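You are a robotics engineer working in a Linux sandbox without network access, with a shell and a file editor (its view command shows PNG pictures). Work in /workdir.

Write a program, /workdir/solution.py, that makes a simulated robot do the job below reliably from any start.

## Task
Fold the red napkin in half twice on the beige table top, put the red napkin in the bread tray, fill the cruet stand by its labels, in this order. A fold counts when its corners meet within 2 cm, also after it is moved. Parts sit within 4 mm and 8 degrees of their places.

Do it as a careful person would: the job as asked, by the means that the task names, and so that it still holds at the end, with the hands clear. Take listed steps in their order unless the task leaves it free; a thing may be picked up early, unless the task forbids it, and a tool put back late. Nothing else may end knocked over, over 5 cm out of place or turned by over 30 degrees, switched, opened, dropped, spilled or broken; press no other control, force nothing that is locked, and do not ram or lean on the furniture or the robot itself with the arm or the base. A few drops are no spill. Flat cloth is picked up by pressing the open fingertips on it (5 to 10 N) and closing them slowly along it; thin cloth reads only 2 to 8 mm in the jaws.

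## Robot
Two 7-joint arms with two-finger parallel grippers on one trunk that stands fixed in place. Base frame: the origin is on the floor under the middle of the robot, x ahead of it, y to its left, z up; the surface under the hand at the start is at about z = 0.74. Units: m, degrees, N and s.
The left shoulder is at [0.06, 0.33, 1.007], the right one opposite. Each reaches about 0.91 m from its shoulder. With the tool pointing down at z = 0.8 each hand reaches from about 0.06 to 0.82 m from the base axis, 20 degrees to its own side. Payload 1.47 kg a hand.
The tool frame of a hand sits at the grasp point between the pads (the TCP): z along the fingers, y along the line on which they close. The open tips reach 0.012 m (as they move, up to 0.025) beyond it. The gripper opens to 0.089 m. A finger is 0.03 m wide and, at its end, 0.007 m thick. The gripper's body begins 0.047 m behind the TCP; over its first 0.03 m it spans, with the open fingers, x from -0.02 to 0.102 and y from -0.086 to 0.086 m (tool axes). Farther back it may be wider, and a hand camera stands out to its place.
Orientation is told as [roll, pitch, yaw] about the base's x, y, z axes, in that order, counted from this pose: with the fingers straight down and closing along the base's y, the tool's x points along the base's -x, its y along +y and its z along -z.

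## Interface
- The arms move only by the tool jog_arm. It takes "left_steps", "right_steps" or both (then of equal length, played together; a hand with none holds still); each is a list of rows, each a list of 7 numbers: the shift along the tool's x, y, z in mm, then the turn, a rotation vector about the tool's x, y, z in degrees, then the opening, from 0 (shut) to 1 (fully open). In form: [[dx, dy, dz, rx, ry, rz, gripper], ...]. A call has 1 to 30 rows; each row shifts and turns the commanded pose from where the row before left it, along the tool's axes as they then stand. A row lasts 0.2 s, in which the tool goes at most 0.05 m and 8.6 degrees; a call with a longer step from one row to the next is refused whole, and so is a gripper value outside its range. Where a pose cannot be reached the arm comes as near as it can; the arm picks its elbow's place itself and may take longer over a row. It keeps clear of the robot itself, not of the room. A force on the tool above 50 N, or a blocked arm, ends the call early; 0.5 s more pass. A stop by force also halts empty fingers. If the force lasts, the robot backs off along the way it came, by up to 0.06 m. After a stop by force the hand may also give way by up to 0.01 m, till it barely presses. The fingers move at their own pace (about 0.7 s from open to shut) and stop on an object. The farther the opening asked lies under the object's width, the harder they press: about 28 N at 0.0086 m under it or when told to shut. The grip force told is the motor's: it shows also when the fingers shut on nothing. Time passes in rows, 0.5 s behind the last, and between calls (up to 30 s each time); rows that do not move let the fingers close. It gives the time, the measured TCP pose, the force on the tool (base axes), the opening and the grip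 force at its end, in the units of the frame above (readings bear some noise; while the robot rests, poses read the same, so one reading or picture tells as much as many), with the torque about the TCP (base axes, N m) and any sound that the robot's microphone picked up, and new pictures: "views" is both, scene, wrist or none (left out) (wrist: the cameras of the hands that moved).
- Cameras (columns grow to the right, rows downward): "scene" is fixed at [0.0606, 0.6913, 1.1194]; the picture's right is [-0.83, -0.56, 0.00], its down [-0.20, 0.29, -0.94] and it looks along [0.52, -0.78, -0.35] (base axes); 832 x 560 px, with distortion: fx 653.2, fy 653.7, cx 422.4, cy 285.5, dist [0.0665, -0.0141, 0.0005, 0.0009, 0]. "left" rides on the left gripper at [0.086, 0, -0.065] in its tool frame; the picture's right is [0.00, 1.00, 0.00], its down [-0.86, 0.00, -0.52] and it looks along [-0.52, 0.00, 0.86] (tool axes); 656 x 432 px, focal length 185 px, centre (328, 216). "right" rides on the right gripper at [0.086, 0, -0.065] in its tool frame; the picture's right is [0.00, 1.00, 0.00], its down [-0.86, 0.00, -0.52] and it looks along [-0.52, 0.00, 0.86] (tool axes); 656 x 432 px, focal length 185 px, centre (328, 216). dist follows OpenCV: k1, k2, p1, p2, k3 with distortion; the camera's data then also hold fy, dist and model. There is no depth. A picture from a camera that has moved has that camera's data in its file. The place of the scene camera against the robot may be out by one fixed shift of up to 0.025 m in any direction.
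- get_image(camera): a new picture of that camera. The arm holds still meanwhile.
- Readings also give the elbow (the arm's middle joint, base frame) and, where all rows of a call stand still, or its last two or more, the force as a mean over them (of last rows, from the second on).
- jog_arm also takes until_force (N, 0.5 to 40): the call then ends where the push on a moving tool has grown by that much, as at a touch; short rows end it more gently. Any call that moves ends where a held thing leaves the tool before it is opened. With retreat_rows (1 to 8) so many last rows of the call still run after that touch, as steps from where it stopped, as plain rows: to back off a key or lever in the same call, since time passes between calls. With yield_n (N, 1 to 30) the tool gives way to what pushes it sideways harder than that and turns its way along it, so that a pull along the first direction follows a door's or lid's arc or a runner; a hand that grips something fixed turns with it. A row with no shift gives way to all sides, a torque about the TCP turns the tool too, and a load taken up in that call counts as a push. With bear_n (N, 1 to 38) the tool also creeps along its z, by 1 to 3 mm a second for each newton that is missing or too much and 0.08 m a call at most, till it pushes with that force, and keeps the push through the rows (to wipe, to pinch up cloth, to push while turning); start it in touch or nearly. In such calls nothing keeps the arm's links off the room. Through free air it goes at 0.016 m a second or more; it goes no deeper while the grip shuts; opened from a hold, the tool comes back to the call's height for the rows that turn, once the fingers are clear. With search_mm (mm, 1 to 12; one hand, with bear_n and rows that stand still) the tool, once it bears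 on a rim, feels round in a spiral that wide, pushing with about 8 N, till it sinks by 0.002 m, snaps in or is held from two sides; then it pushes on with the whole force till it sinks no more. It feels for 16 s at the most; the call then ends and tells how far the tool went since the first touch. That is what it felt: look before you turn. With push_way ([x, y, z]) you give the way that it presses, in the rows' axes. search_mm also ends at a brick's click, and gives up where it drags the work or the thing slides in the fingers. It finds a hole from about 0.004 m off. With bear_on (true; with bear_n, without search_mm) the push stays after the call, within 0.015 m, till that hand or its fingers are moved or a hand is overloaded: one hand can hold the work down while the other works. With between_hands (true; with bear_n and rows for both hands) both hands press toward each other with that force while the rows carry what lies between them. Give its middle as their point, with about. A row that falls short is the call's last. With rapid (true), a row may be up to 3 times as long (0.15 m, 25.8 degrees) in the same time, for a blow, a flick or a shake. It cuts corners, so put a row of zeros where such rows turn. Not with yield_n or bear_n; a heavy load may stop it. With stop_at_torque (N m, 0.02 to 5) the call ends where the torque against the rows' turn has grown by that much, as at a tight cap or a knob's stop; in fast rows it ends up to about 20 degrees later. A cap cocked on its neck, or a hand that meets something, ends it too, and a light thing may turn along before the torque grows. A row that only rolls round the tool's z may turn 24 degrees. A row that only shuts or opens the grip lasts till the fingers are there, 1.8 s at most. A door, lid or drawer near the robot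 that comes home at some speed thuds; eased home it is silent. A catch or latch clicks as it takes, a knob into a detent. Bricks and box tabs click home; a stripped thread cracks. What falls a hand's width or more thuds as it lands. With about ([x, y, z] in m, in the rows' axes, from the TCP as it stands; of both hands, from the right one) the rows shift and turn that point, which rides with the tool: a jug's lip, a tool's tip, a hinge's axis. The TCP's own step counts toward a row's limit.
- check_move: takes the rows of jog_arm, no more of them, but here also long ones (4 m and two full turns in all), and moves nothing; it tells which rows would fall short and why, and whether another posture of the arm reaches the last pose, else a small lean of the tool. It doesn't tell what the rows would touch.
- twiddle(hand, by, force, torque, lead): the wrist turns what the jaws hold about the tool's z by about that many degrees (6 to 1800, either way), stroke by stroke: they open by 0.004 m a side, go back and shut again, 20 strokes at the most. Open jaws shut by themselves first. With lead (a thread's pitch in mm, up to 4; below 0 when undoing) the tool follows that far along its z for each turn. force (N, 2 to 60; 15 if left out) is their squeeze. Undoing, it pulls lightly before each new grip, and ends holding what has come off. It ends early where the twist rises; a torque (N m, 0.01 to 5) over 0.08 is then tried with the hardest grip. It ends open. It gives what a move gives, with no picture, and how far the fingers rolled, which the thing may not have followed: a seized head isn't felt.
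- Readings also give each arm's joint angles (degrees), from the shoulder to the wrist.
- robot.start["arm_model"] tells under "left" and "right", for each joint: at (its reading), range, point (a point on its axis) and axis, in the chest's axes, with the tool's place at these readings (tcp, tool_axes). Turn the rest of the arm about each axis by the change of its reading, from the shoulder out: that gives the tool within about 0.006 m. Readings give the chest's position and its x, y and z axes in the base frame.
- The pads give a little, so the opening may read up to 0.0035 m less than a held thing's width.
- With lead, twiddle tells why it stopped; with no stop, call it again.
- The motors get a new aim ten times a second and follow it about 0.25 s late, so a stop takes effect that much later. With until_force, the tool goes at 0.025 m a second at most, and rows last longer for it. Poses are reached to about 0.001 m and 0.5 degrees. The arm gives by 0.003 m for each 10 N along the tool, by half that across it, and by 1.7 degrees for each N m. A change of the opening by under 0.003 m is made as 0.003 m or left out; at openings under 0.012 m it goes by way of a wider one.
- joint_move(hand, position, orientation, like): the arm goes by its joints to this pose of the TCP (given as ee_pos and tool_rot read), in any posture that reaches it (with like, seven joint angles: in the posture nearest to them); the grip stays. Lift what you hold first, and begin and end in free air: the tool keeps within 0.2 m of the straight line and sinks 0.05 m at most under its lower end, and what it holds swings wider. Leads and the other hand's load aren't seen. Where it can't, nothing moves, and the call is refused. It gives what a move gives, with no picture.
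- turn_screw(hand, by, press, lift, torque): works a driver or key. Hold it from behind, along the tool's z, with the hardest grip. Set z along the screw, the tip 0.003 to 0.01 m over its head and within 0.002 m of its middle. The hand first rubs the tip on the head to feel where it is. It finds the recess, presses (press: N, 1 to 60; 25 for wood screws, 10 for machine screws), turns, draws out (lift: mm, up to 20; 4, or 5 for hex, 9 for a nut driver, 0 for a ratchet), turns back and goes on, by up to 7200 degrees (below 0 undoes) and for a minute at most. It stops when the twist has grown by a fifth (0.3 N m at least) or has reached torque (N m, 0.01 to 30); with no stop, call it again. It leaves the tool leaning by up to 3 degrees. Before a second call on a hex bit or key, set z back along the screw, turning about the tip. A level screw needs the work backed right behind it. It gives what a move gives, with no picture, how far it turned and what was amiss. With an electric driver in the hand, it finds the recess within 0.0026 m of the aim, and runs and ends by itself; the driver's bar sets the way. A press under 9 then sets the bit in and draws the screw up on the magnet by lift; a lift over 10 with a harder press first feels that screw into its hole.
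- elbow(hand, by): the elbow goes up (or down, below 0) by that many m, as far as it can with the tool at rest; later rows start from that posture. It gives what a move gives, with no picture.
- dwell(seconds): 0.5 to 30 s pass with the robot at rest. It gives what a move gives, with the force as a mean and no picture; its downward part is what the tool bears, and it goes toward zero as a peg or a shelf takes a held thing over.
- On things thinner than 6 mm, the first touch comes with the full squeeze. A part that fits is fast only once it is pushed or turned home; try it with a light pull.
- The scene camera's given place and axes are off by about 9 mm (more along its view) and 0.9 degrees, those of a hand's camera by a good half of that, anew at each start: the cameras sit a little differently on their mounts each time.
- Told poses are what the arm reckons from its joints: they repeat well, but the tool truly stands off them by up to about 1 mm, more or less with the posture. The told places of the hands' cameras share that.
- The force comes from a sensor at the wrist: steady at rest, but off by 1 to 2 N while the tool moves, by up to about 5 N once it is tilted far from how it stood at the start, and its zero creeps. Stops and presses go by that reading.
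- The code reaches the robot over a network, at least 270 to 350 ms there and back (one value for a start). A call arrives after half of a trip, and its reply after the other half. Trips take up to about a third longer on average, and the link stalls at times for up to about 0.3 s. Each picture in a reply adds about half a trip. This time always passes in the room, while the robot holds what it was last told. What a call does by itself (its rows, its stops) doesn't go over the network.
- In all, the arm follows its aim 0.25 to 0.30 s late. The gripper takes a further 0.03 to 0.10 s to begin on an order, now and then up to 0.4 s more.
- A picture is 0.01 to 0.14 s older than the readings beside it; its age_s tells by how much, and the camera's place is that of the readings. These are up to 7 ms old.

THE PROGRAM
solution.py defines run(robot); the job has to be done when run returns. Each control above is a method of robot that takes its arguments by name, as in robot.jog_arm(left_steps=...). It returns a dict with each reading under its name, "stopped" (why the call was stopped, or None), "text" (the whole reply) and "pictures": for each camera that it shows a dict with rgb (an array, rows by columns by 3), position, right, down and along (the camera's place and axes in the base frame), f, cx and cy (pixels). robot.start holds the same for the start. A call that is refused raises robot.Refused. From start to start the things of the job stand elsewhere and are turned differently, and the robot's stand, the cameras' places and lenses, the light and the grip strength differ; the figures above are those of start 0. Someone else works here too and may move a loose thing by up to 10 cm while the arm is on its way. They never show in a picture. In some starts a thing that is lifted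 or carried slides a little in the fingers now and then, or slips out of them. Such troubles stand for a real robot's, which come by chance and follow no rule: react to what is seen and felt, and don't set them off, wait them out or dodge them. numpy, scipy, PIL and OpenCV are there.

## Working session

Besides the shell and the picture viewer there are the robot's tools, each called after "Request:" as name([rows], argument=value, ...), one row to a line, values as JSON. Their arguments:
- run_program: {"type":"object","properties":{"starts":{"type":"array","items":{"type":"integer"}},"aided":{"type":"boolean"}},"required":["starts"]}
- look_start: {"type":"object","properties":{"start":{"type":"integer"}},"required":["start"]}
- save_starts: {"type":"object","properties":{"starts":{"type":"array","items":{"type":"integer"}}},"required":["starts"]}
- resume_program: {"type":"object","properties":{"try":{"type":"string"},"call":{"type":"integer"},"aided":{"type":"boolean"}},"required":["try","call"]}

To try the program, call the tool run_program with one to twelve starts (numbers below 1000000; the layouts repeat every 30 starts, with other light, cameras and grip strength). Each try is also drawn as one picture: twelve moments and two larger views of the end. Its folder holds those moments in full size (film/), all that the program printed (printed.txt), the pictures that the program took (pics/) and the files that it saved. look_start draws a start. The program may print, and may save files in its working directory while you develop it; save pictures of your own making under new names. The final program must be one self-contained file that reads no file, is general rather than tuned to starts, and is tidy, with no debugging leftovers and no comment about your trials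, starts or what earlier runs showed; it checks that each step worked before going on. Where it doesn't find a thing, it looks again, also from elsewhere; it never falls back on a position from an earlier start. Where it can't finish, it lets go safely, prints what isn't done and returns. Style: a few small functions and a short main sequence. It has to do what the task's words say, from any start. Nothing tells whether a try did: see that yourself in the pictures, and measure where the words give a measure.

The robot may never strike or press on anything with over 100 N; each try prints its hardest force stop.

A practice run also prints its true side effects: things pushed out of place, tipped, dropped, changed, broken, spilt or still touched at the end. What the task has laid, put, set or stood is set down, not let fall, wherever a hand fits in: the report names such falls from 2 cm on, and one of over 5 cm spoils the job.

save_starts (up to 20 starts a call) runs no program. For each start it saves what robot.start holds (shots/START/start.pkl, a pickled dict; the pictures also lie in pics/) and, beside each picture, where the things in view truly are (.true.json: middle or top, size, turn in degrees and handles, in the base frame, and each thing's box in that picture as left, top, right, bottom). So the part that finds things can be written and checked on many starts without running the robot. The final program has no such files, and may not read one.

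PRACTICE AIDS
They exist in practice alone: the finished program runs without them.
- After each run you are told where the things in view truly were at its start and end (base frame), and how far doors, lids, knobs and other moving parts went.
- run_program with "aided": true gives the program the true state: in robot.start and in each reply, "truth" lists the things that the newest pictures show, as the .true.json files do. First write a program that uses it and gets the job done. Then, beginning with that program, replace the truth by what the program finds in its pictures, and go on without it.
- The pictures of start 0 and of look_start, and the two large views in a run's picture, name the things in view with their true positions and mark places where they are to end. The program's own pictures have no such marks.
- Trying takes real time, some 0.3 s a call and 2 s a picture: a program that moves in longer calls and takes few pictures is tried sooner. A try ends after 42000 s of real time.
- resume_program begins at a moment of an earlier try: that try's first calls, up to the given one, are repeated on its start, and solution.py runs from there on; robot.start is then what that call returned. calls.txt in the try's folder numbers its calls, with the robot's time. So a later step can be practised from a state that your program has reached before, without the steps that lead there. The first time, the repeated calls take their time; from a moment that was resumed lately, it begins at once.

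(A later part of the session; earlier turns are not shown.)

```bash
cd /workdir; cat src/f_cloth.py | head -520
```

```text
# ---------------------------------------------------------------- handling cloth
# A hold is (offset, spin, lean): a hand's place, spin and lean along the line that the hands share.

PINCH_WIDTH, PINCH_Z = 0.04, 0.767
STILL, LEFT_SHOULDER, CHANCE = vec(0, 0), vec(0.06, 0.33), np.random.default_rng(0)


def hold_poses(rig, holds, place, z, line, roll=0):
    """The hands' poses for these holds; with roll, the fingers lean towards the right of the line."""
    along, across = heading(line), heading(line - 90)
    return {hand: rig.arms[hand].in_reach(vec(place + offset * along, z, line + spin, lean * along + roll * across))
            for hand, (offset, spin, lean) in holds.items()}


def widened(holds, by):
    return {hand: (offset + by / 2 * np.sign(offset), spin, lean) for hand, (offset, spin, lean) in holds.items()}


def hand_spin(arm, at, axis, turn, goal):
    """A spin along this axis that leaves the wrist room to turn on by turn on its way to goal."""
    outward = bearing(np.array([at, goal]) - arm.shoulder[:2])
    spins = wrap(axis + vec(0, 180), outward[0])
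    strain = np.maximum(np.abs(spins - outward[0]), np.abs(spins + turn - outward[1]))
    return spins[(np.maximum(strain, 160) - arm.sign * np.sin(np.radians(spins + turn))).argmin()]


def room_to_pinch(scene, pose, stroke=STILL):
    """Whether both fingertips would rest on the table there, not too near the robot and clear of all else."""
    on_table = abs(tool_axes(pose)[2, 1]) < 0.08 and pose[0] > scene.table[0] - 0.36 and pose[1] < scene.table[1] + 0.345
    places = pose[:3] + np.array([vec(STILL, -0.005), vec(stroke, -0.005)])
    if not on_table or pose[0] < 0.24 or norm(places[:, :2] - LEFT_SHOULDER).min() < 0.243:
        return False
    return room_for(*hand_balls(places, tool_axes(pose), PINCH_WIDTH), scene.obstacles()).min() > 0.003


def hands_apart(poses):
    (left, radii), (right, _) = (hand_balls(pose[:3], tool_axes(pose), PINCH_WIDTH) for pose in poses.values())
    return (norm(left[:, None] - right) - radii[:, None] - radii).min() > 0.02


def touch_down(rig, poses, opening):
    """Bring the fingertips from above to just over the table; rises again if something is in the way."""
    stopped = rig.move({hand: [dict(to=pose + (0, 0, 0.08, 0, 0, 0), opening=opening), dict(to=pose, rows=3)]
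                        for hand, pose in poses.items()}, step=0.048)
    if stopped:
        rig.move({hand: dict(by=(0, 0, 0.06)) for hand in poses})
    return not stopped


def pinch(rig, poses, outward=STILL, force=7, layers=None):
    """Pinch up the cloth at each hand's pose and lift it a little; lets go again unless all hands hold some.

    At an edge that faces outward the inner finger stands still, so that the rest of the cloth stays put.
    Where several layers have to be caught, layers gives the hand and the least and most that its jaws then read.
    """
    if not touch_down(rig, poses, PINCH_WIDTH):
        return False
    for _ in range(3):
        if (gap := max(map(rig.width, poses))) > 0.015:
            rig.opening.update(dict.fromkeys(poses, gap))
            shut = dict(opening=0, by=vec(outward * (0.003 - gap / 2), 0), rows=gap / (0.004 if outward.any() else 0.007))
            rig.move({hand: [dict(rows=5), shut] for hand in poses}, bear_n=force)
    rig.move({hand: dict(by=(0, 0, 0.02)) for hand in poses})
    peek(rig, 'pinched', *(layers[:1] if layers else []))
    if holds_cloth(rig, poses) and (layers is None or layers[1] < rig.width(layers[0]) < layers[2]):
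        return True
    rig.move({hand: dict(z=pose[2] + 0.004) for hand, pose in poses.items()})
    let_go(rig, poses, outward, PINCH_WIDTH + 0.005)
    return False


def holds_cloth(rig, hands):
    return all(0.0006 < rig.width(hand) < 0.02 for hand in hands)


def let_go(rig, hands, way=None, opening=PINCH_WIDTH):
    """Open the fingers and rise. Given a way, one finger holds the cloth down and the other strokes it flat that way."""
    if way is None:
        rig.move({hand: dict(opening=opening, rows=3) for hand in hands})
    else:
        stroke = dict(opening=opening, by=vec(way * (opening / 2 - 0.002), -1.3 * opening ** 2), rows=opening / 0.006)
        rig.move({hand: [dict(rows=5), stroke] for hand in hands}, bear_n=7)
    rig.move({hand: dict(by=(0, 0, 0.07), rows=3) for hand in hands})


def close_astride(rig, poses, way, gaps, rise, still, force):
    """Bear down and close the fingers through these gaps, with the outer one, towards way, lower by rise.

    The outer finger (still = 1) or the inner one (-1) stays at the place of its hand's pose.
    """
    slopes = np.minimum(rise / (gaps + 0.007), 0.2)
    shifts = np.c_[np.outer(FINGERTIP * slopes - still * gaps / 2, way), (gaps / 2 + 0.007) * slopes - 1.3 * gaps ** 2,
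                   0 * gaps, -np.outer(np.degrees(slopes), way)]
    if touch_down(rig, {hand: pose + shifts[0] + (0, 0, 0.004, 0, 0, 0) for hand, pose in poses.items()}, gaps[0]):
        rig.move({hand: [dict(rows=6), *(dict(by=step[:3], lean=pose[4:] + shift[4:], opening=gap) for step, shift, gap
                                         in zip(np.diff(shifts, axis=0), shifts[1:], gaps[1:])), dict(rows=2)]
                  for hand, pose in poses.items()}, bear_n=force)
    log('  ASTRIDE', *[(h, round(1000 * (rig.pose(h)[2] - p[2] - shifts[-1, 2]), 1), rig.reading[h + '_wrist_force'], rig.width(h)) for h, p in poses.items()])


def sweep_up(rig, poses, outward, depth, rise, least):
    """Grip all layers at an edge: the inner finger stands this deep inside it and the outer one sweeps in over the table.

    Lets go again unless the jaws of all hands then read at least least.
    """
    start = vec(0.7 * depth * outward, 0, 0, 0, 0)
    poses = {hand: rig.arms[hand].in_reach(pose + start) - start for hand, pose in poses.items()}
    close_astride(rig, poses, outward, np.linspace(depth + 0.005, 0, 14), rise, -1, 10)
    rig.move({hand: dict(opening=0) for hand in poses})
    peek(rig, 'swept', *poses)
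    if all(least < rig.width(hand) < 0.02 for hand in poses):
        return True
    let_go(rig, poses, outward, depth)
    return False


def draw_taut(rig, holds, line, longest):
    """Part the hands until the hanging cloth is taut between them; returns the holds for that width."""
    def span():
        return norm(rig.pose("left")[:2] - rig.pose("right")[:2])

    rig.move({"right": dict(by=vec((span() - longest) * heading(line), 0))}, until_force=2.5, step=0.002)
    log('  taut', round(2 * holds["left"][0], 4), round(span(), 4), round(longest, 4))
    return widened(holds, span() - 0.003 - 2 * holds["left"][0])


def carry(rig, holds, stops, roll=0):
    """Take the held cloth through (place, height, line, rows) stops."""
    poses = [(hold_poses(rig, holds, place, z, line, roll), rows) for place, z, line, rows in stops]
    return rig.move({hand: [dict(to=pose[hand], rows=rows) for pose, rows in poses] for hand in holds}, step=0.048)


def hoist(rig, holds, lines, place, z):
    """Lift the held cloth clear and bring it to hang over a place, turning it from one line to the other."""
    here = np.mean([rig.pose(hand)[:2] for hand in holds], 0)
    carry(rig, holds, [(here + share * (place - here), z - 0.1 * (1 - share) * (z > 1), np.interp(share, (0, 1), lines), 3)
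                       for share in (0.1, 0.6, 1, 1)])
    peek(rig, 'hang', 'scene')


def lay(rig, holds, lines, end, side, length):
    """Lift cloth that will hang by this length and lay it down as far as end.

    The hands move to the right of their line, or with side -1 to its left.
    """
    way, touch, line = side * heading(lines[1] - 90), TABLE_Z + 0.002 + length, lines[1]
    start, low = end - (length - 0.01) * way, PINCH_Z + 0.002
    hoist(rig, holds, lines, start - 0.03 * way, touch + 0.03)
    carry(rig, holds, [(start + 0.02 * way, touch - 0.012, line, 3), (end - 0.015 * way, low + 0.016, line, length / 0.026),
                       (end, low, line, 2)])
    peek(rig, 'laid')


# ---------------------------------------------------------------- spreading the napkin

def hem_spots(napkin, first, last, way, depth=0.021):
    """Choices of (place, outward) for pinching near both ends of a straight stretch of outline, and the way inward."""
    along = unit(napkin.at(last) - napkin.at(first))
    inward = depth * way * left_of(along)
    return [[(napkin.at(end + side * way * slide) + inward, -side * along) for slide in (7, 14, 21, 28)]
            for end, side in ((first, 1), (last, -1))], inward


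def lifting_pairs(napkin, free_side, turn):
    """Pairs of places that may be neighbouring corners, as (merit, choices, inward or None).

    What hung lowest, towards free_side, is the surest; with turn, the right edge comes first.
    """
    angles, free = napkin.angles(12), free_side * (napkin.outline - napkin.outline.mean(0))[:, 0]
    for pair in map(list, itertools.combinations(napkin.tips(), 2)):
        tips = napkin.outline[pair]
        outward = [unit(napkin.at(tip) - (napkin.at(tip - 12) + napkin.at(tip + 12)) / 2) for tip in pair]
        merit = (np.interp(norm(tips[0] - tips[1]), (0, SIDE, 0.34, 0.5), (0, 0.48, 0.48, 0)) + 2 * free[pair].max()
                 - 0.0015 * np.maximum(angles[pair] - 90, 0).sum())
        yield (merit - (napkin.area > 0.7),
               [[(tip - depth * out, out) for depth in (0.019, 0.03, 0.045)] for tip, out in zip(tips, outward)], None)
    for tip, way in itertools.product(napkin.tips(), (-1, 1) if free_side else ()):
        count = napkin.straight_run(tip, way)
        pair = [tip, min((tip + way * np.arange(max(count - 20, 0), count + 1)) % len(angles), key=lambda i: angles[i])]
        length, blunt = norm(napkin.at(pair[0]) - napkin.at(pair[1])), np.minimum(np.abs(angles[pair] - 90), 60)
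        if length > 0.17:
            yield (0.3 + 1.5 * length + np.sort(free[pair]) @ (0.3, 2) - blunt @ (0.002, 0.001), *hem_spots(napkin, *pair, way))
    if napkin.area > 0.85:
        ends, flaws = norm(napkin.corners()[:, None] - napkin.outline).argmin(1), napkin.flaws()
        for side, liking in enumerate((0.03 if turn else -0.007, 0.008 * free_side, -0.1, -0.008 * free_side)):
            yield 2 + liking - flaws[side], *hem_spots(napkin, *ends[[side, side - 3]], 1)


def plan_pinches(rig, scene, choices):
    """Poses for both hands at the first free choices, the line between them, and the holds along it."""
    spots = [next(((at, out) for at, out in end if room_to_pinch(scene, vec(at, PINCH_Z, bearing(out), 0, 0))), None)
             for end in choices]
    if None in spots:
        return None
    spots.sort(key=lambda spot: -spot[0] @ (0.2, 1))
    across = spots[0][0] - spots[1][0]
    line, poses, holds = wrap(bearing(across), 90), {}, {}
    for (hand, arm), (at, out) in zip(rig.arms.items(), spots):
        turn, offset = wrap(90 * arm.sign - bearing(out), 90 - line), arm.sign * (norm(across) / 2 + 0.003)
        spin = hand_spin(arm, at, bearing(out), turn, scene.spread + (-0.15, offset))
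        poses[hand], holds[hand] = arm.in_reach(vec(at, PINCH_Z, spin, 0, 0)), (offset, spin + turn - 90, 0)
    if all(room_to_pinch(scene, pose) for pose in poses.values()) and hands_apart(poses):
        if hands_apart(hold_poses(rig, holds, scene.spread, 1, 90)):
            return poses, line, holds
    return None


def lay_out(rig, scene, holds, line, free_side):
    """Lay the napkin, held by a hem, flat with its free edge far from the robot (1) or near it (-1)."""
    lay(rig, holds, (line, 90), scene.spread - (0.124 * free_side, 0), -free_side, SIDE - 0.02)
    let_go(rig, holds, vec(-free_side, 0))
    return free_side


def shake_out(rig, scene, poses, line, holds, inward, face):
    """Lift the napkin by two places and lay it out, with face -1 the other side up; returns the side of its free edge."""
    log('pair', inward is not None, False, poses['left'].round(2), poses['right'].round(2))
    if not pinch(rig, poses, STILL if inward is None else -unit(inward)):
        return None
    if inward is not None:
        return lay_out(rig, scene, holds, line, face * np.sign(heading(line - 90) @ inward))
    middle = scene.spread
    carry(rig, widened(holds, 0.04), [(middle + (0, 0.04), 1.0, 90, 1)])
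    rig.move({"right": dict(to=vec(middle[0], rig.pose("left")[1] - 0.37))}, until_force=2.5)
    span = min(rig.pose("left")[1] - rig.pose("right")[1] - 0.01, 0.3)
    lay(rig, widened(holds, span - 2 * holds["left"][0]), (90, 90), middle - (0.11, 0), -1, 0.25)
    let_go(rig, holds)
    return 1


def draw_out(rig, scene, pose, length=0.24):
    """Lift the napkin with the left hand alone, to hang by about this length, and lay it in the open."""
    rig.rest("right")
    if pinch(rig, {"left": pose}):
        lay(rig, {"left": (0, pose[3] - 90, 0)}, (90, 90), scene.spread + (-0.07, 0.03), -1, length)
        let_go(rig, ["left"])
    gather(rig, scene.spread)
    return 1


def fetch(rig, scene, napkin):
    """Draw out a napkin that two hands cannot get at."""
    log('pair F F')
    spots = napkin.outline[::5] + 0.025 * left_of(unit(np.roll(napkin.outline, -3, 0) - np.roll(napkin.outline, 3, 0)))[::5]
    for spot, spin in itertools.product(sorted(spots, key=lambda spot: norm(spot - scene.spread + (0.1, -0.1))), (0, 45, -45, 90)):
        if room_to_pinch(scene, vec(spot, PINCH_Z, spin, 0, 0)):
            if room_to_pinch(scene, pose := rig.arms["left"].in_reach(vec(spot, PINCH_Z, spin, 0, 0))):
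                return draw_out(rig, scene, pose)
    raise Failed("the napkin cannot be reached")


def smooth(rig, scene, napkin):
    """Stroke crumpled corners flat, outwards; tells whether there were any."""
    square, stroked = napkin.square(), False
    for corner, missing in zip(square, napkin.missing()):
        out = unit(corner - square.mean(0))
        hand, start = HANDS[int(out[1] < 0)], corner - max(0.06, 2 * missing + 0.02) * out
        arm = rig.arms[hand]
        pose = arm.in_reach(vec(start, PINCH_Z, wrap(bearing(out) + 90, bearing(start - arm.shoulder[:2]), 180), 0, 0))
        if 0.008 < missing < 0.04 and room_to_pinch(scene, pose, 0.055 * out):
            log('SMOOTH', hand, round(missing, 3), pose.round(2))
            if touch_down(rig, {hand: pose}, 0.004):
                let_go(rig, [hand], out, 0.075)
            rig.move({hand: dict(to=lookouts(rig, scene.spread)[hand], opening=OPEN)})
            stroked = True
    return stroked


def spread(rig, scene, facing):
    """Work the napkin open until it lies flat. If it is folded, facing is the way that its top layer's free edge faces."""
    free_side, best, flawed, misses = 0, 0, 0, 0
    for _ in range(20):
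        released = np.array([rig.pose(hand)[:2] for hand in HANDS])
        napkin = look_at_napkin(rig, scene.spread)
        if napkin.area > 0.85 and not napkin.is_flat() and smooth(rig, scene, napkin):
            napkin = look_at_napkin(rig, scene.spread)
        if napkin.is_flat():
            return napkin
        stuck, best = napkin.area < min(best + 0.03, 0.8), max(best, napkin.area)
        flawed += napkin.area > 0.85

        def liking(pair):
            again = all(norm(released - choices[0][0]).min() < 0.045 for choices in pair[1])
            return pair[0] + 0.08 * stuck * CHANCE.normal() - 0.3 * (again and napkin.area < 0.8)

        pairs = sorted(lifting_pairs(napkin, free_side, flawed % 3 == 0), key=liking, reverse=True)
        if facing is not None:
            ends = [(napkin.outline @ (facing + side * left_of(facing))).argmax() for side in (-1, 1)]
            pairs, facing = [(0, *hem_spots(napkin, *ends, 1, 0.04))] + pairs, None
        plan = next(((*plan, inward) for _, choices, inward in pairs if (plan := plan_pinches(rig, scene, choices))), None)
        face = -1 if napkin.area > 0.9 and flawed % 4 == 3 else 1
        side = shake_out(rig, scene, *plan, face) if plan and misses < 2 else fetch(rig, scene, napkin)
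        free_side, misses = (side, 0) if side else (free_side, misses + 1)
    raise Failed("the napkin does not lie flat")


# ---------------------------------------------------------------- folding the napkin

FOLD_LINE, HEM_MARGINS = 25, {"left": 0, "right": 0}
FLAP, END_DEPTH = 0.036, 0.047


def hem_place(table, way):
    """Where the middle of the hems is to lie, facing this way, for the doubled napkin to be on the table and in reach."""
    return table + ((-0.194, min(0.27, 0.343 - table[1])) if way[1] > 0 else (-0.139, min(0.12, 0.145 - table[1])))


def quarter_place(table):
    """Where the napkin is to lie after the second fold: on the table, and not too near the left shoulder."""
    return table + (max(-0.185, 0.41 - table[0]), min(0.18, 0.8 * table[0] - 0.305 - table[1]))


def edge_holds(rig, ends, depth, goal_line, inset=0.014, leans=(0, 0), z=PINCH_Z):
    """Poses, line and holds for the hands near both ends of an edge (given anticlockwise), this deep inside it."""
    left, right = sorted(ends, key=lambda end: -end @ (0.2, 1))
    line, holds = wrap(bearing(left - right), 90), {}
    for (hand, arm), end, lean in zip(rig.arms.items(), (left, right), leans):
        spin = hand_spin(arm, end, line, goal_line - line, end)
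        holds[hand] = (arm.sign * (norm(left - right) / 2 - inset), spin - line, lean)
    place = ends.mean(0) + depth * left_of(unit(ends[1] - ends[0]))
    return hold_poses(rig, holds, place, z, line), line, holds


def free_corners(rig, place, way):
    """The two corners that lie ahead of the hands, each as its own hand sees it."""
    found = []
    for hand in HANDS:
        napkin = Napkin([rig.look(hand)], place)
        sideways = unit(rig.pose(hand)[:2] - place)
        found.append(napkin.corner(way + sideways, (napkin.outline - place) @ way > 0.045))
    return np.array(found)


def line_up(rig, holds, place, line, side, flap):
    """Lower the held edge by steps, following the edge under it as that shifts; returns the place and line it ends at.

    The fingers lean outward on the way down, so that the flap beyond them is not tucked under.
    """
    for height in (0.02, 0.01):
        carry(rig, holds, [(place, PINCH_Z + height, line, 5)], 18 * side)
        way, rig.robot.tag = side * heading(line - 90), f'laid{height}'
        left, right = (overhang(rig.look(hand), place + (offset - 0.015 * np.sign(offset)) * heading(line)
                                + (flap + HEM_MARGINS[hand]) * way, way) for hand, (offset, _, _) in holds.items())
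        log('  overhang', round(left, 4), round(right, 4), place, round(line, 2)); nap('lineup')
        place, line = place + (left + right) / 2 * way, line - side * np.degrees((left - right) / (2 * holds["left"][0] + 0.03))
    carry(rig, holds, [(place, PINCH_Z + 0.004, line, 3)])
    return place, line


def fold_over(rig, scene, holds, line, way, edge, width, flap):
    """Lift cloth that is held by an edge, lay its lower half down, and set the held corners on the free ones.

    The edge is to end at this place and face this way; flap is how far it reaches beyond the fingers.
    Returns the way that it faces in the end, or None if the lower half would not lie straight.
    """
    goal, longest = wrap(bearing(way) + 90, 90, 180), 2.06 * holds["left"][0] + 0.006
    side = np.sign(heading(goal - 90) @ way)
    for _ in range(2):
        hoist(rig, holds, (line, goal), edge + 0.025 * way, PINCH_Z + SIDE)
        holds, line = draw_taut(rig, holds, goal, longest), goal
        carry(rig, holds, [(edge - back * way, PINCH_Z + height, line, rows) for back, height, rows in
                           ((-0.01, 0.289, 2), (0.06, 0.267, 3), (0.2, 0.141, 7), (0.195, 0.108, 2), (0.14, 0.085, 4))])
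        rig.robot.tag = 'half'
        targets = free_corners(rig, edge - 0.14 * way, way)
        log('targets', targets.round(3).tolist(), 'span', round(norm(targets[0] - targets[1]), 3), (targets - edge) @ way); nap('half')
        if holds_cloth(rig, holds) and -0.012 < norm(targets[0] - targets[1]) - width < 0.02 and np.ptp(targets @ way) < 0.025:
            break
    else:
        lay_out(rig, scene, holds, line, -side)
        return None
    line = wrap(bearing(targets[0] - targets[1]), goal)
    place = targets.mean(0) - VAR.get('shift', 0) * heading(line) - (flap + 0.005) * side * heading(line - 90)
    place, line = line_up(rig, holds, place, line, side, flap)
    peek(rig, 'laid', *holds)
    way = side * heading(line - 90)
    let_go(rig, holds, way)
    peek(rig, 'unironed', 'left')
    if touch_down(rig, hold_poses(rig, widened(holds, -0.022 * width / SIDE), place - 0.004 * way, PINCH_Z + 0.002, line), 0.004):
        let_go(rig, holds, way, 0.052)
    return way


def first_fold(rig, scene, napkin):
    """Fold the flat napkin in half by a hem; returns the way that the hems then face, or None."""
    for ends in napkin.corners()[[[3, 0], [1, 2], [0, 1]]]:
        poses, line, holds = edge_holds(rig, ends, 0.024, FOLD_LINE)
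        if all(room_to_pinch(scene, pose) for pose in poses.values()):
            break
    outward = -left_of(unit(ends[1] - ends[0]))
    log('pair', True, False, poses['left'].round(2), poses['right'].round(2))
    if not pinch(rig, poses, outward):
        return None
    way = np.sign(heading(line - 90) @ outward) * heading(FOLD_LINE - 90)
    return fold_over(rig, scene, holds, line, way, hem_place(scene.table, way), SIDE, FLAP)


def hem_gap(rig, hem_way):
    """How far apart the corners lie after the first fold, at the worse end; each hand looks at the end below it."""
    rig.move({hand: dict(by=vec(0.03 * hem_way, 0), opening=0.004) for hand in HANDS})
    middle, gaps = (rig.pose("left") + rig.pose("right"))[:2] / 2, []
    for hand in HANDS:
        rig.robot.tag = 'hems'
        view, ways = rig.look(hand), np.array([unit(rig.pose(hand)[:2] - middle), hem_way])
        corners = open_corner(view, Napkin([view], middle), ways, TABLE_Z + 0.002)
        gaps.append(norm(corners[:, None] - corners).max())
        log('HEMGAP', hand, round(1000 * gaps[-1]), ((corners - corners[-1]) @ ways.T * 1000).round().tolist()); state('hem', ways)
    return max(gaps)


def second_fold(rig, scene):
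    """Fold the doubled napkin in half by both layers of one end; returns the way that the ends then face, or None."""
    for rise in (0.001, 0.002, 0):
        napkin = look_at_napkin(rig, scene.spread)
        for ends in napkin.corners()[[[3, 0], [1, 2]]]:
            outward = -left_of(unit(ends[1] - ends[0]))
            poses, line, holds = edge_holds(rig, ends, END_DEPTH, FOLD_LINE + 90, 0.017, (-4, 4), TABLE_Z + FINGERTIP)
            if all(room_to_pinch(scene, pose, 0.035 * outward) for pose in poses.values()):
                break
        if 0.43 < napkin.area < 0.58 and sweep_up(rig, poses, outward, END_DEPTH, VAR.get('rise', rise), 0.0022):
            way = np.sign(outward[0]) * heading(FOLD_LINE)
            return fold_over(rig, scene, holds, line, way, quarter_place(scene.table) + SIDE / 4 * way, SIDE / 2 - 0.008, END_DEPTH - 0.006)
    return None


def inspect(rig, scene, middle, ways, floor):
    """Look closely with the left hand at the folded napkin; returns it and the corners that show at its open corner."""
    place = middle + (0.015, 0.1) @ ways
    for height in (0.82, 0.85, 0.89):
        pose = rig.arms["left"].in_reach(vec(place, height, wrap(bearing(ways[0]), bearing(place - LEFT_SHOULDER)), 0, 0))
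        if room_for(*hand_balls(pose[:3], tool_axes(pose), OPEN), scene.obstacles()) > 0.008:
            break
    rig.move({"left": [dict(to=pose, z=max(height, 0.86), opening=OPEN), dict(to=pose)]})
    rig.robot.tag = 'inspect'
    view = rig.look("left")
    napkin = Napkin([view], middle, floor + 0.003)
    return napkin, open_corner(view, napkin, ways, floor + 0.003)


def astride(rig, place, way, floor):
    """The left hand's pose with its shut fingertips on the floor at this place, to open along this way."""
    spin = wrap(bearing(way) + 90, bearing(place - LEFT_SHOULDER) + 45, 180)
    return rig.arms["left"].in_reach(vec(place, floor + FINGERTIP, spin, 0, 0))


def draw_top_out(rig, scene, corners, ways, floor, rise):
    """Pin the lower layers with one finger and draw the top one out to them with the other; tells whether there was room."""
    short = (corners @ ways.T).max(0) - ways @ corners[-1]
    way, other, short = ways[short.argmax()], ways[1 - short.argmax()], short.max()
    if not 0.013 < short < 0.05:
        return False
    pin = corners[-1] + (short - 0.007) * way - 0.02 * other
    pose = astride(rig, pin, way, floor)
    if room_for(*hand_balls(pose[:3], tool_axes(pose), 0.02), scene.obstacles("tray")) < 0.004:
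        return False
    if floor > TABLE_Z and np.abs(ways @ (pin - scene.tray[:2])).max() > 0.087:
        return False
    close_astride(rig, {"left": pose}, way, np.linspace(short + 0.005, 0.014, int(short / 0.0045)), rise, 1, 4)
    rig.move({"left": dict(by=(0, 0, 0.045), rows=2)})
    return True


def even_out(rig, scene, middle, ways, floor, limit):
    """Bring the folded napkin's corners together as far as may be; returns the napkin and how far apart they lie."""
    for rise in (0.004, 0.0025, 0.004, 0.0055, None):
        napkin, corners = inspect(rig, scene, middle, ways, floor)
        gap = norm(corners[:, None] - corners).max() if 0.2 < napkin.area < 0.34 else SIDE
        log('GAP', round(1000 * gap), ((corners - corners[-1]) @ ways.T * 1000).round().tolist(), round(napkin.area, 3), rise); state('seen', ways)
        if not (rise and limit < gap < 0.06 and draw_top_out(rig, scene, corners, ways, floor, rise)):
            break
    rig.move({"left": dict(z=0.9)})
    return napkin, gap


# ---------------------------------------------------------------- putting the napkin in the tray

FOLD_DEPTH, ALONE = 0.052, {"left": (0, 0, 0)}


def slide(rig, start, end, turn):
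    """Press on the napkin's middle, and slide and turn it on the table."""
    arm = rig.arms["left"]
    spin = bearing(start - arm.shoulder[:2]) + 45 - turn / 2
    if touch_down(rig, {"left": arm.in_reach(vec(start, PINCH_Z - 0.002, spin, 0, 0))}, 0.08):
        rig.move({"left": [dict(rows=5), dict(by=vec(end - start, 0), spin=spin + turn)]}, step=0.015, bear_n=6)
        rig.move({"left": dict(by=(0, 0, 0.07), rows=3)})


def grip_fold(rig, scene, way, rise, least):
    """Find the tray and the napkin before it anew, and grip all layers at the second fold; tells whether that worked."""
    rig.move({"left": dict(to=vec(scene.tray[:2] - 0.2 * way, 0.98, 0, 0, 0), opening=OPEN)})
    rig.robot.tag = 'slid'
    views = [rig.look("left")]
    napkin = Napkin(views, scene.tray[:2] - 0.25 * way)
    tray, fit = find_tray(views, scene.tray, (0.02, 0.02, 9))
    log('tray', scene.tray, tray, fit, 'RISE', rise); state('slid')
    if fit > 0.4:
        scene.tray = tray
    ends = np.array([napkin.corner(way + side * left_of(way)) for side in (-1, 1)])
    outward = -left_of(unit(ends[1] - ends[0]))
    pose = astride(rig, napkin.crossings(ends.mean(0), outward)[1] - FOLD_DEPTH * outward, outward, TABLE_Z)
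    return sweep_up(rig, {"left": pose}, outward, FOLD_DEPTH, rise, least)


def put_in_tray(rig, scene, napkin, open_way):
    """Draw the folded napkin by its second fold over the tray's rim; tells whether it could be gripped."""
    way, corners = heading(scene.tray[2] - 90), napkin.corners()
    facing = max(left_of(unit(corners - np.roll(corners, -1, 0))), key=lambda out: -out @ open_way)
    slide(rig, corners.mean(0), scene.tray[:2] - 0.25 * way, wrap(bearing(way) - bearing(facing)))
    if not any(grip_fold(rig, scene, way, *grip) for grip in ((0.003, 0.004), (0.0015, 0.004), (0.0015, 0.0006))):
        return False
    middle, line, high = scene.tray[:2], scene.tray[2], PINCH_Z + 0.08
    carry(rig, ALONE, [(middle - 0.15 * way, high, line, 6), (middle - 0.07 * way, high, line, 6)])
    peek(rig, 'over', 'scene'); state('over')
    carry(rig, ALONE, [(middle, PINCH_Z + 0.04, line, 6), (middle + 0.04 * way, PINCH_Z + 0.02, line, 4),
                       (middle + 0.04 * way, PINCH_Z + 0.01, line, 2)])
    peek(rig, 'laid', 'left'); state('laid')
    let_go(rig, ALONE, way)
    return True
```

```bash
cd /workdir; cat src/c_find.py src/d_napkin.py
```

```text
# ---------------------------------------------------------------- finding rigid things

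SHORT, TALL = 0.062, 0.095
CRUETS = {"salt": SHORT, "pepper": SHORT, "oil": TALL, "vinegar": TALL, "herbs": SHORT}
BODY_COLOURS = {"salt": (-0.14, -0.01, -0.03), "pepper": (-0.85, 0, -0.02), "oil": (-0.5, 0.13, 0.54),
                "vinegar": (-0.75, 0.17, 0.04), "herbs": (-0.68, -0.33, 0.24)}
LABEL_COLOURS = {"salt": (0.01, -0.05, -0.12), "pepper": (-0.4, -0.05, -0.14), "oil": (-0.38, 0.1, 0.78),
                 "vinegar": (-0.33, 0.09, -0.07), "herbs": (-0.18, -0.22, 0.02)}
RING_PITCH, RING_FLOOR, RING_TOP = 0.05, 0.005, 0.025


def edge_score(views, outline):
    """How well outlines follow edges in the views, from 0 to 1; outline(view) gives their points and tangents."""
    total, seen, most = 0, 0, 0
    for view in views:
        points, tangents = outline(view)
        u, v = np.moveaxis(unit(view.project(points + 0.002 * tangents) - view.project(points)), -1, 0)
        uu, uv, vv = np.moveaxis(view.sample(view.slopes, points), -1, 0)
        along = uu * u * u + 2 * uv * u * v + vv * v * v
        rise = np.maximum(np.sqrt(np.abs(uu + vv - along)) - np.sqrt(np.abs(along)), 0)
        weight = view.sees(points)
        total, seen, most = total + (weight * rise / (rise + 0.08)).sum(-1), seen + weight.sum(-1), points.shape[-2]
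    return total / np.maximum(seen, 0.8 * most * min(len(views), 2))


def refine(score, guess, steps):
    """Climb from a guess to the nearest top of score; returns the place and its score."""
    offsets = grid(*[(0, -1, 1, -2, 2)] * len(guess)) * steps
    for scale in (0.5, 0.25, 0.1):
        values = score(guess + scale * offsets)
        guess = guess + scale * offsets[values.argmax()]
    return guess, values.max()


def search(score, middle, reach, steps):
    """The best place within reach of middle, and its score."""
    places = middle + grid(*[np.arange(-r, r + s / 2, s) for r, s in zip(reach, steps)])
    values = np.concatenate([score(places[i:i + 3000]) for i in range(0, len(places), 3000)])
    return max((refine(score, place, steps) for place in places[np.argsort(-values)[:4]]), key=lambda hit: hit[1])


def placed(places, points, directions=False):
    """Points (or directions) of a thing's own frame, for the thing standing at each (x, y, turn)."""
    turned_points = points @ turned(np.outer(places[:, 2], UP)).mT
    return turned_points if directions else turned_points + np.c_[places[:, :2], np.full(len(places), TABLE_Z)][:, None]


def segments(ends, count):
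    """Points and tangents along straight lines."""
    ends = np.array(ends, float)
    points = np.linspace(ends[:, 0], ends[:, 1], count, axis=1)
    return points.reshape(-1, 3), unit(ends[:, 1] - ends[:, 0]).repeat(count, 0)


def circle(centre, radius, count):
    out = np.c_[heading(np.arange(count) * 360 / count), np.zeros(count)]
    return centre + radius * out, np.cross(UP, out)


def find_shape(views, parts, middle, reach, steps):
    """Where a thing with these outline parts stands, as (x, y, turn), and how well it fits there."""
    points, tangents = (np.concatenate(column) for column in zip(*parts))

    def score(places):
        outline = placed(places, points), placed(places, tangents, directions=True)
        return edge_score(views, lambda view: outline)

    return search(score, middle, reach, vec(steps))


def find_table(view):
    """The table's middle, from its near and left edges and the light top within them, and how well it fits there."""
    points, tangents = segments([[(-0.378, 0.34, 0), (-0.378, -0.03, 0)], [(0.1, 0.359, 0), (-0.37, 0.359, 0)]], 25)
    within = np.concatenate([points + depth * np.cross(UP, tangents) for depth in (0.008, 0.02)])
    dark = np.clip(-2 * view.balance(vec(0.66, 0.05)).colours[..., 0] - 0.4, 0, 1) * view.clear

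    def score(places):
        middles = at_height(places, TABLE_Z)[:, None]
        return edge_score([view], lambda _: (middles + points, tangents)) - 2 * view.sample(dark, middles + within).mean(1)

    return search(score, vec(0.63, 0.02), (0.14, 0.14), vec(0.003, 0.003))


def find_tray(views, middle, reach):
    sides = [[turned(turn * UP) @ (0.115, y, 0.035) for y in (-0.09, 0.09)] for turn in range(0, 360, 90)]
    return find_shape(views, [segments(sides, 8)], middle, reach, (0.005, 0.005, 3))


def tray_box(tray):
    return box(vec(tray[:2], TABLE_Z), (0.1, 0.1, 0.018), (0, 0, tray[2]), 0.018)


def slots(stand, x=0.0, z=RING_FLOOR):
    """The five places along the stand, from left to right."""
    return placed(stand[None], np.array([(x, RING_PITCH * (2 - i), z) for i in range(5)]))[0]


def find_stand(views, middle, reach):
    """The stand's middle ring and its turn, from the rims of the rings and the frames of the labels."""
    parts = []
    for y in RING_PITCH * np.arange(-2, 3):
        parts.append(circle(vec(0, y, RING_TOP), 0.0185, 8))
        parts.append(segments([[(x, y - 0.014, 0.004), (x, y + 0.014, 0.004)] for x in (-0.0265, -0.0405)], 2))
        parts.append(segments([[(-0.03, y + s, 0.004), (-0.037, y + s, 0.004)] for s in (-0.022, 0.022)], 2))
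    return find_shape(views, parts, middle, reach, (0.003, 0.003, 1.5))


def read_labels(views, stand):
    """Which ring belongs to each cruet, from the colours of the labels."""
    points = slots(stand, -0.0335, 0.004)[:, None] + np.outer(np.linspace(-0.017, 0.017, 9), vec(heading(stand[2] + 90), 0))
    seen = np.concatenate([view.sees(points) for view in views], 1)
    colours = np.concatenate([view.sample(view.colours, points) for view in views], 1)
    misfit = [(likeness(colours, colour) * seen).sum(1) / np.maximum(seen.sum(1), 1) for colour in LABEL_COLOURS.values()]
    return dict(zip(LABEL_COLOURS, linear_sum_assignment(misfit, maximize=True)[1]))


def likeness(colours, colour):
    return np.exp(-0.5 * norm((colours - colour) / (vec(0.33, 0.07, 0.09) + vec(0, 0.2, 0.2) * np.abs(colour))) ** 2)


def cap_outline(feet, height, wider=0.0):
    """Points and tangents round the caps of cruets that stand with their feet at these points."""
    points, tangents = circle((height - 0.0045) * UP, (0.0135 if height == SHORT else 0.0085) + wider, 12)
    return feet[:, None] + points, tangents


def cap_contrast(view, feet, height, margin):
    """How much cooler in colour than its surroundings the place of each cap is, from -1 to 1."""
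    inner, outer = (view.sample(view.warmth, cap_outline(feet, height, wider)[0]) for wider in (-margin, margin))
    return np.tanh((outer - inner) / 0.12).mean(1)


def cap_fit(view, feet, height):
    """How well a cap seen from close by fits at each place."""
    rim, beside = (edge_score([view], lambda _: cap_outline(feet, height, wider)) for wider in (0, 0.003))
    return cap_contrast(view, feet, height, 0.0015) + rim - 0.5 * beside


def cruet_signs(views, feet, name):
    """How well the cap, the sides and the colour of a cruet show at each place; near views count most."""
    values, weights, height = [], [], CRUETS[name]
    for view in views:
        towards = unit(view.position - feet - 0.04 * UP) * (1, 1, 0)
        levels, across = np.outer(vec(0.28, 0.43, 0.58) * height, UP), 0.0155 * np.cross(UP, unit(towards))
        front = (feet + 0.014 * unit(towards))[:, None] + levels
        sides = np.concatenate([(feet + side * across)[:, None] + levels for side in (-1, 1)], 1)
        values.append([cap_contrast(view, feet, height, 0.003), edge_score([view], lambda _: (sides, UP)),
                       likeness(view.sample(view.colours, front), BODY_COLOURS[name]).mean(1)])
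        slant = view.sees(front).all(1) * np.clip(4 * norm(towards) - 0.5, 0, 1)
        weights.append(np.minimum(0.33 / norm(view.position - feet), 1) ** 2
                       * [view.sees(cap_outline(feet, height, 0.003)[0]).all(1), slant, slant])
    return (np.array(values) * weights).sum(0) / np.maximum(np.sum(weights, 0), 1)


def find_cruets(views, table, stand, rings, tray):
    """The feet of the cruets that stand upright on the table or, partly hidden, in the stand."""
    feet = at_height(table + grid(np.arange(-0.37, 0.22, 0.004), np.arange(-0.35, 0.355, 0.004)), TABLE_Z)
    free = (norm(feet[:, None] - slots(stand)).min(1) > 0.032) & (distance_to(feet + 0.018 * UP, [tray_box(tray)]) > 0.004)
    feet = np.concatenate([feet[free], slots(stand)])
    scores, found = {}, {}
    for name in CRUETS:
        cap, sides, colour = cruet_signs(views, feet, name)
        scores[name] = (1.3 * cap + 0.55 * sides + 0.4 * colour) * np.minimum(colour + 0.6, 1)
        scores[name][rings[name] - 5] += 0.21
    while scores:
        name = max(scores, key=lambda name: scores[name].max())
        score = scores.pop(name)
        log('  cruet', name, feet[score.argmax()], round(score.max(), 2))
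        if score.max() > 0.75:
            found[name] = feet[score.argmax()]
            scores = {other: score * (norm(feet - found[name]) > 0.028) for other, score in scores.items()}
    return found


# ---------------------------------------------------------------- seeing the napkin

SIDE = 0.32


def spread_place(table):
    """Where the napkin is spread: on the table's near left quarter, and nearer its edge if the table is far off."""
    return table + (np.interp(table[0], (0.66, 0.71), (-0.175, -0.198)), 0.17)


def redness(view):
    return view.tones @ np.float32([1, -2, 1])


def cloth_box(views, table):
    """A list with the box round the napkin, if it is in sight."""
    try:
        centre, size, turn = cv2.minAreaRect(np.float32(Napkin(views, table + (-0.15, 0.05)).outline))
    except Failed:
        return []
    return [box(vec(centre, TABLE_Z), vec(size, 0.12) / 2, turn * UP)]


class Napkin:
    """The napkin's outline where all views agree on it, anticlockwise with a point every 2 mm."""

    def __init__(self, views, middle, z=TABLE_Z + 0.002):
        cells = grid(*[np.arange(-0.3, 0.3, 0.001)] * 2) + middle
        points = np.c_[cells, np.full(len(cells), z)]
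        seen = np.array([view.sees(points) for view in views])
        red = np.array([view.sample(redness(view), points) for view in views]) > 0.25
        mask = ((red | ~seen).all(0) & seen.any(0)).reshape(600, 600).astype(np.uint8)
        mask = cv2.morphologyEx(mask, cv2.MORPH_OPEN, np.ones((3, 3)))
        contours = cv2.findContours(mask, cv2.RETR_EXTERNAL, cv2.CHAIN_APPROX_NONE)[0]
        contour = max(contours, key=cv2.contourArea, default=np.zeros((1, 1, 2), np.int32))
        self.area = cv2.contourArea(contour) * 1e-6 / SIDE ** 2
        if self.area < 0.08:
            raise Failed("the napkin is not in sight")
        line = gaussian_filter1d(cells[0] + 0.001 * contour[:, 0, ::-1], 1.5, axis=0, mode="wrap")
        run = np.r_[0, np.cumsum(norm(np.diff(line, axis=0)))]
        self.outline = np.stack([np.interp(np.arange(0, run[-1], 0.002), run, part) for part in line.T], 1)

    def at(self, index):
        return self.outline[index % len(self.outline)]

    def angles(self, span):
        """The inner angle at every point of the outline, measured over span points each way."""
        ahead, back = (np.roll(self.outline, shift, 0) - self.outline for shift in (-span, span))
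        return (bearing(back) - bearing(ahead)) % 360

    def tips(self):
        angles = self.angles(12)
        return np.flatnonzero((angles == minimum_filter1d(angles, 31, mode="wrap")) & (angles < 135))

    def straight_run(self, tip, way):
        """For how many points the outline runs nearly straight on from a tip."""
        points = self.at(tip + way * np.arange(166)) - self.at(tip)
        bulge = np.tril(np.abs(left_of(unit(points)) @ points.T)).max(1)
        return int(np.argmax(np.r_[bulge > 0.004 + 0.03 * norm(points), True])) - 1

    def corner(self, way, among=True):
        """The outermost corner in a direction, where the two edges that lead to it cross."""
        index = np.where(among, self.outline @ way, -np.inf).argmax()
        lines = [(self.at(index + side * np.arange(4, 11)).mean(0), self.at(index + side * np.arange(11, 18)).mean(0))
                 for side in (-1, 1)]
        normals = np.array([left_of(unit(b - a)) for a, b in lines])
        crossing = np.linalg.lstsq(normals, [n @ a for n, (a, b) in zip(normals, lines)])[0]
        return crossing if norm(crossing - self.at(index)) < 0.008 else self.at(index)

    def corners(self):
        """The four outermost corners, anticlockwise from the near right one."""
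        turn = wrap(cv2.minAreaRect(np.float32(1000 * self.outline))[2], 0, 90)
        return np.array([self.corner(way) for way in heading(turn + vec(-135, -45, 45, 135))])

    def crossings(self, point, way):
        """Where a line through the napkin crosses its outline."""
        off, along = np.abs((self.outline - point) @ left_of(way)), (self.outline - self.outline.mean(0)) @ way
        ends = self.outline[[np.where(side * along > 0, off, 1).argmin() for side in (-1, 1)]]
        return point + np.outer((ends - point) @ way, way)

    def square(self):
        """Where the four corners belong, going by the middles of the edges."""
        corners, normals, levels = self.corners(), [], []
        for a, b in zip(corners, np.roll(corners, -1, 0)):
            ends = self.outline[norm(self.outline - (a + np.outer([0.25, 0.75], b - a))[:, None]).argmin(1)]
            normals.append(left_of(unit(ends[1] - ends[0])))
            levels.append(normals[-1] @ ends[0])
        return np.array([np.linalg.lstsq([normals[i - 1], normals[i]], [levels[i - 1], levels[i]])[0] for i in range(4)])

    def missing(self):
        """How much of each corner is crumpled or tucked away."""
        return norm(self.square()[:, None] - self.outline).min(1)

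    def flaws(self):
        """How much the right, far, left and near edges lack, in length and at their corners."""
        missing = self.missing()
        return np.maximum(missing, np.roll(missing, -1)) + np.maximum(0.312 - side_lengths(self.corners()), 0)

    def is_flat(self):
        return self.area > 0.9 and self.flaws().max() < 0.0125


def side_lengths(corners):
    return norm(np.roll(corners, -1, 0) - corners)


def overhang(view, point, way):
    """By how much the cloth on the table reaches beyond a point in this direction, within 2 cm."""
    offsets = grid(np.linspace(-0.015, 0.015, 7), np.linspace(-0.02, 0.02, 81))
    red = view.sample(redness(view), at_height(point + offsets @ [left_of(way), way], TABLE_Z + 0.002)) > 0.25
    return np.median(np.where(red, offsets[:, 1], -0.02).reshape(7, -1).max(1))


def top_edge(view, corner, along, inward, z=TABLE_Z + 0.003):
    """How far inside a corner the top layer's edge runs, going by the innermost sharp line in the cloth."""
    insets, run = np.arange(-0.006, 0.058, 0.0004), np.arange(0, 0.03, 0.0006)
    offsets = insets[:, None] + np.linspace(-0.2, 0.2, 11)[:, None, None] * run
    points = corner + (0.016 + run[:, None]) * along + offsets[..., None] * inward
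    shade = view.sample(np.log(view.rgb[..., 0] + 20), at_height(points, z)).mean(-1)
    sharp = np.abs(gaussian_filter1d(shade, 1.6) - gaussian_filter1d(shade, 3.2)).max(0)
    return max(insets[(sharp == maximum_filter1d(sharp, 11)) & (sharp > 0.01) & (insets < 0.053)], default=0)


def open_corner(view, napkin, ways, z):
    """The corners that show where the folded napkin's open sides, facing these ways, meet; the top layer's comes last."""
    tips = napkin.outline[(napkin.outline @ (ways + 0.35 * ways[::-1]).T).argmax(0)]
    outer = (tips @ ways.T).max(0) @ ways
    top = outer - sum(top_edge(view, outer, -along, -out, z) * out for out, along in (ways, ways[::-1]))
    return np.vstack([tips, top])


def lookouts(rig, middle):
    return {hand: arm.in_reach(vec(middle + (0, 0.1 * arm.sign), 1.03, 90 * arm.sign, 0, 0)) for hand, arm in rig.arms.items()}


def gather(rig, middle):
    """Bring both hands, from wherever they are, over the napkin's place."""
    rig.travel_both(lookouts(rig, middle))


def look_at_napkin(rig, middle):
    """See the napkin from above with both hands; an elbow that has wandered is set square again."""
    poses = lookouts(rig, middle)
    rig.move({hand: dict(to=pose, opening=OPEN) for hand, pose in poses.items()})
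    for hand in HANDS:
        if abs(rig.joints(hand)[2]) > 35:
            log('  ELBOW', hand, rig.joints(hand).round())
            rig.travel(hand, poses[hand])
    return Napkin([rig.look(hand) for hand in HANDS], middle)
```

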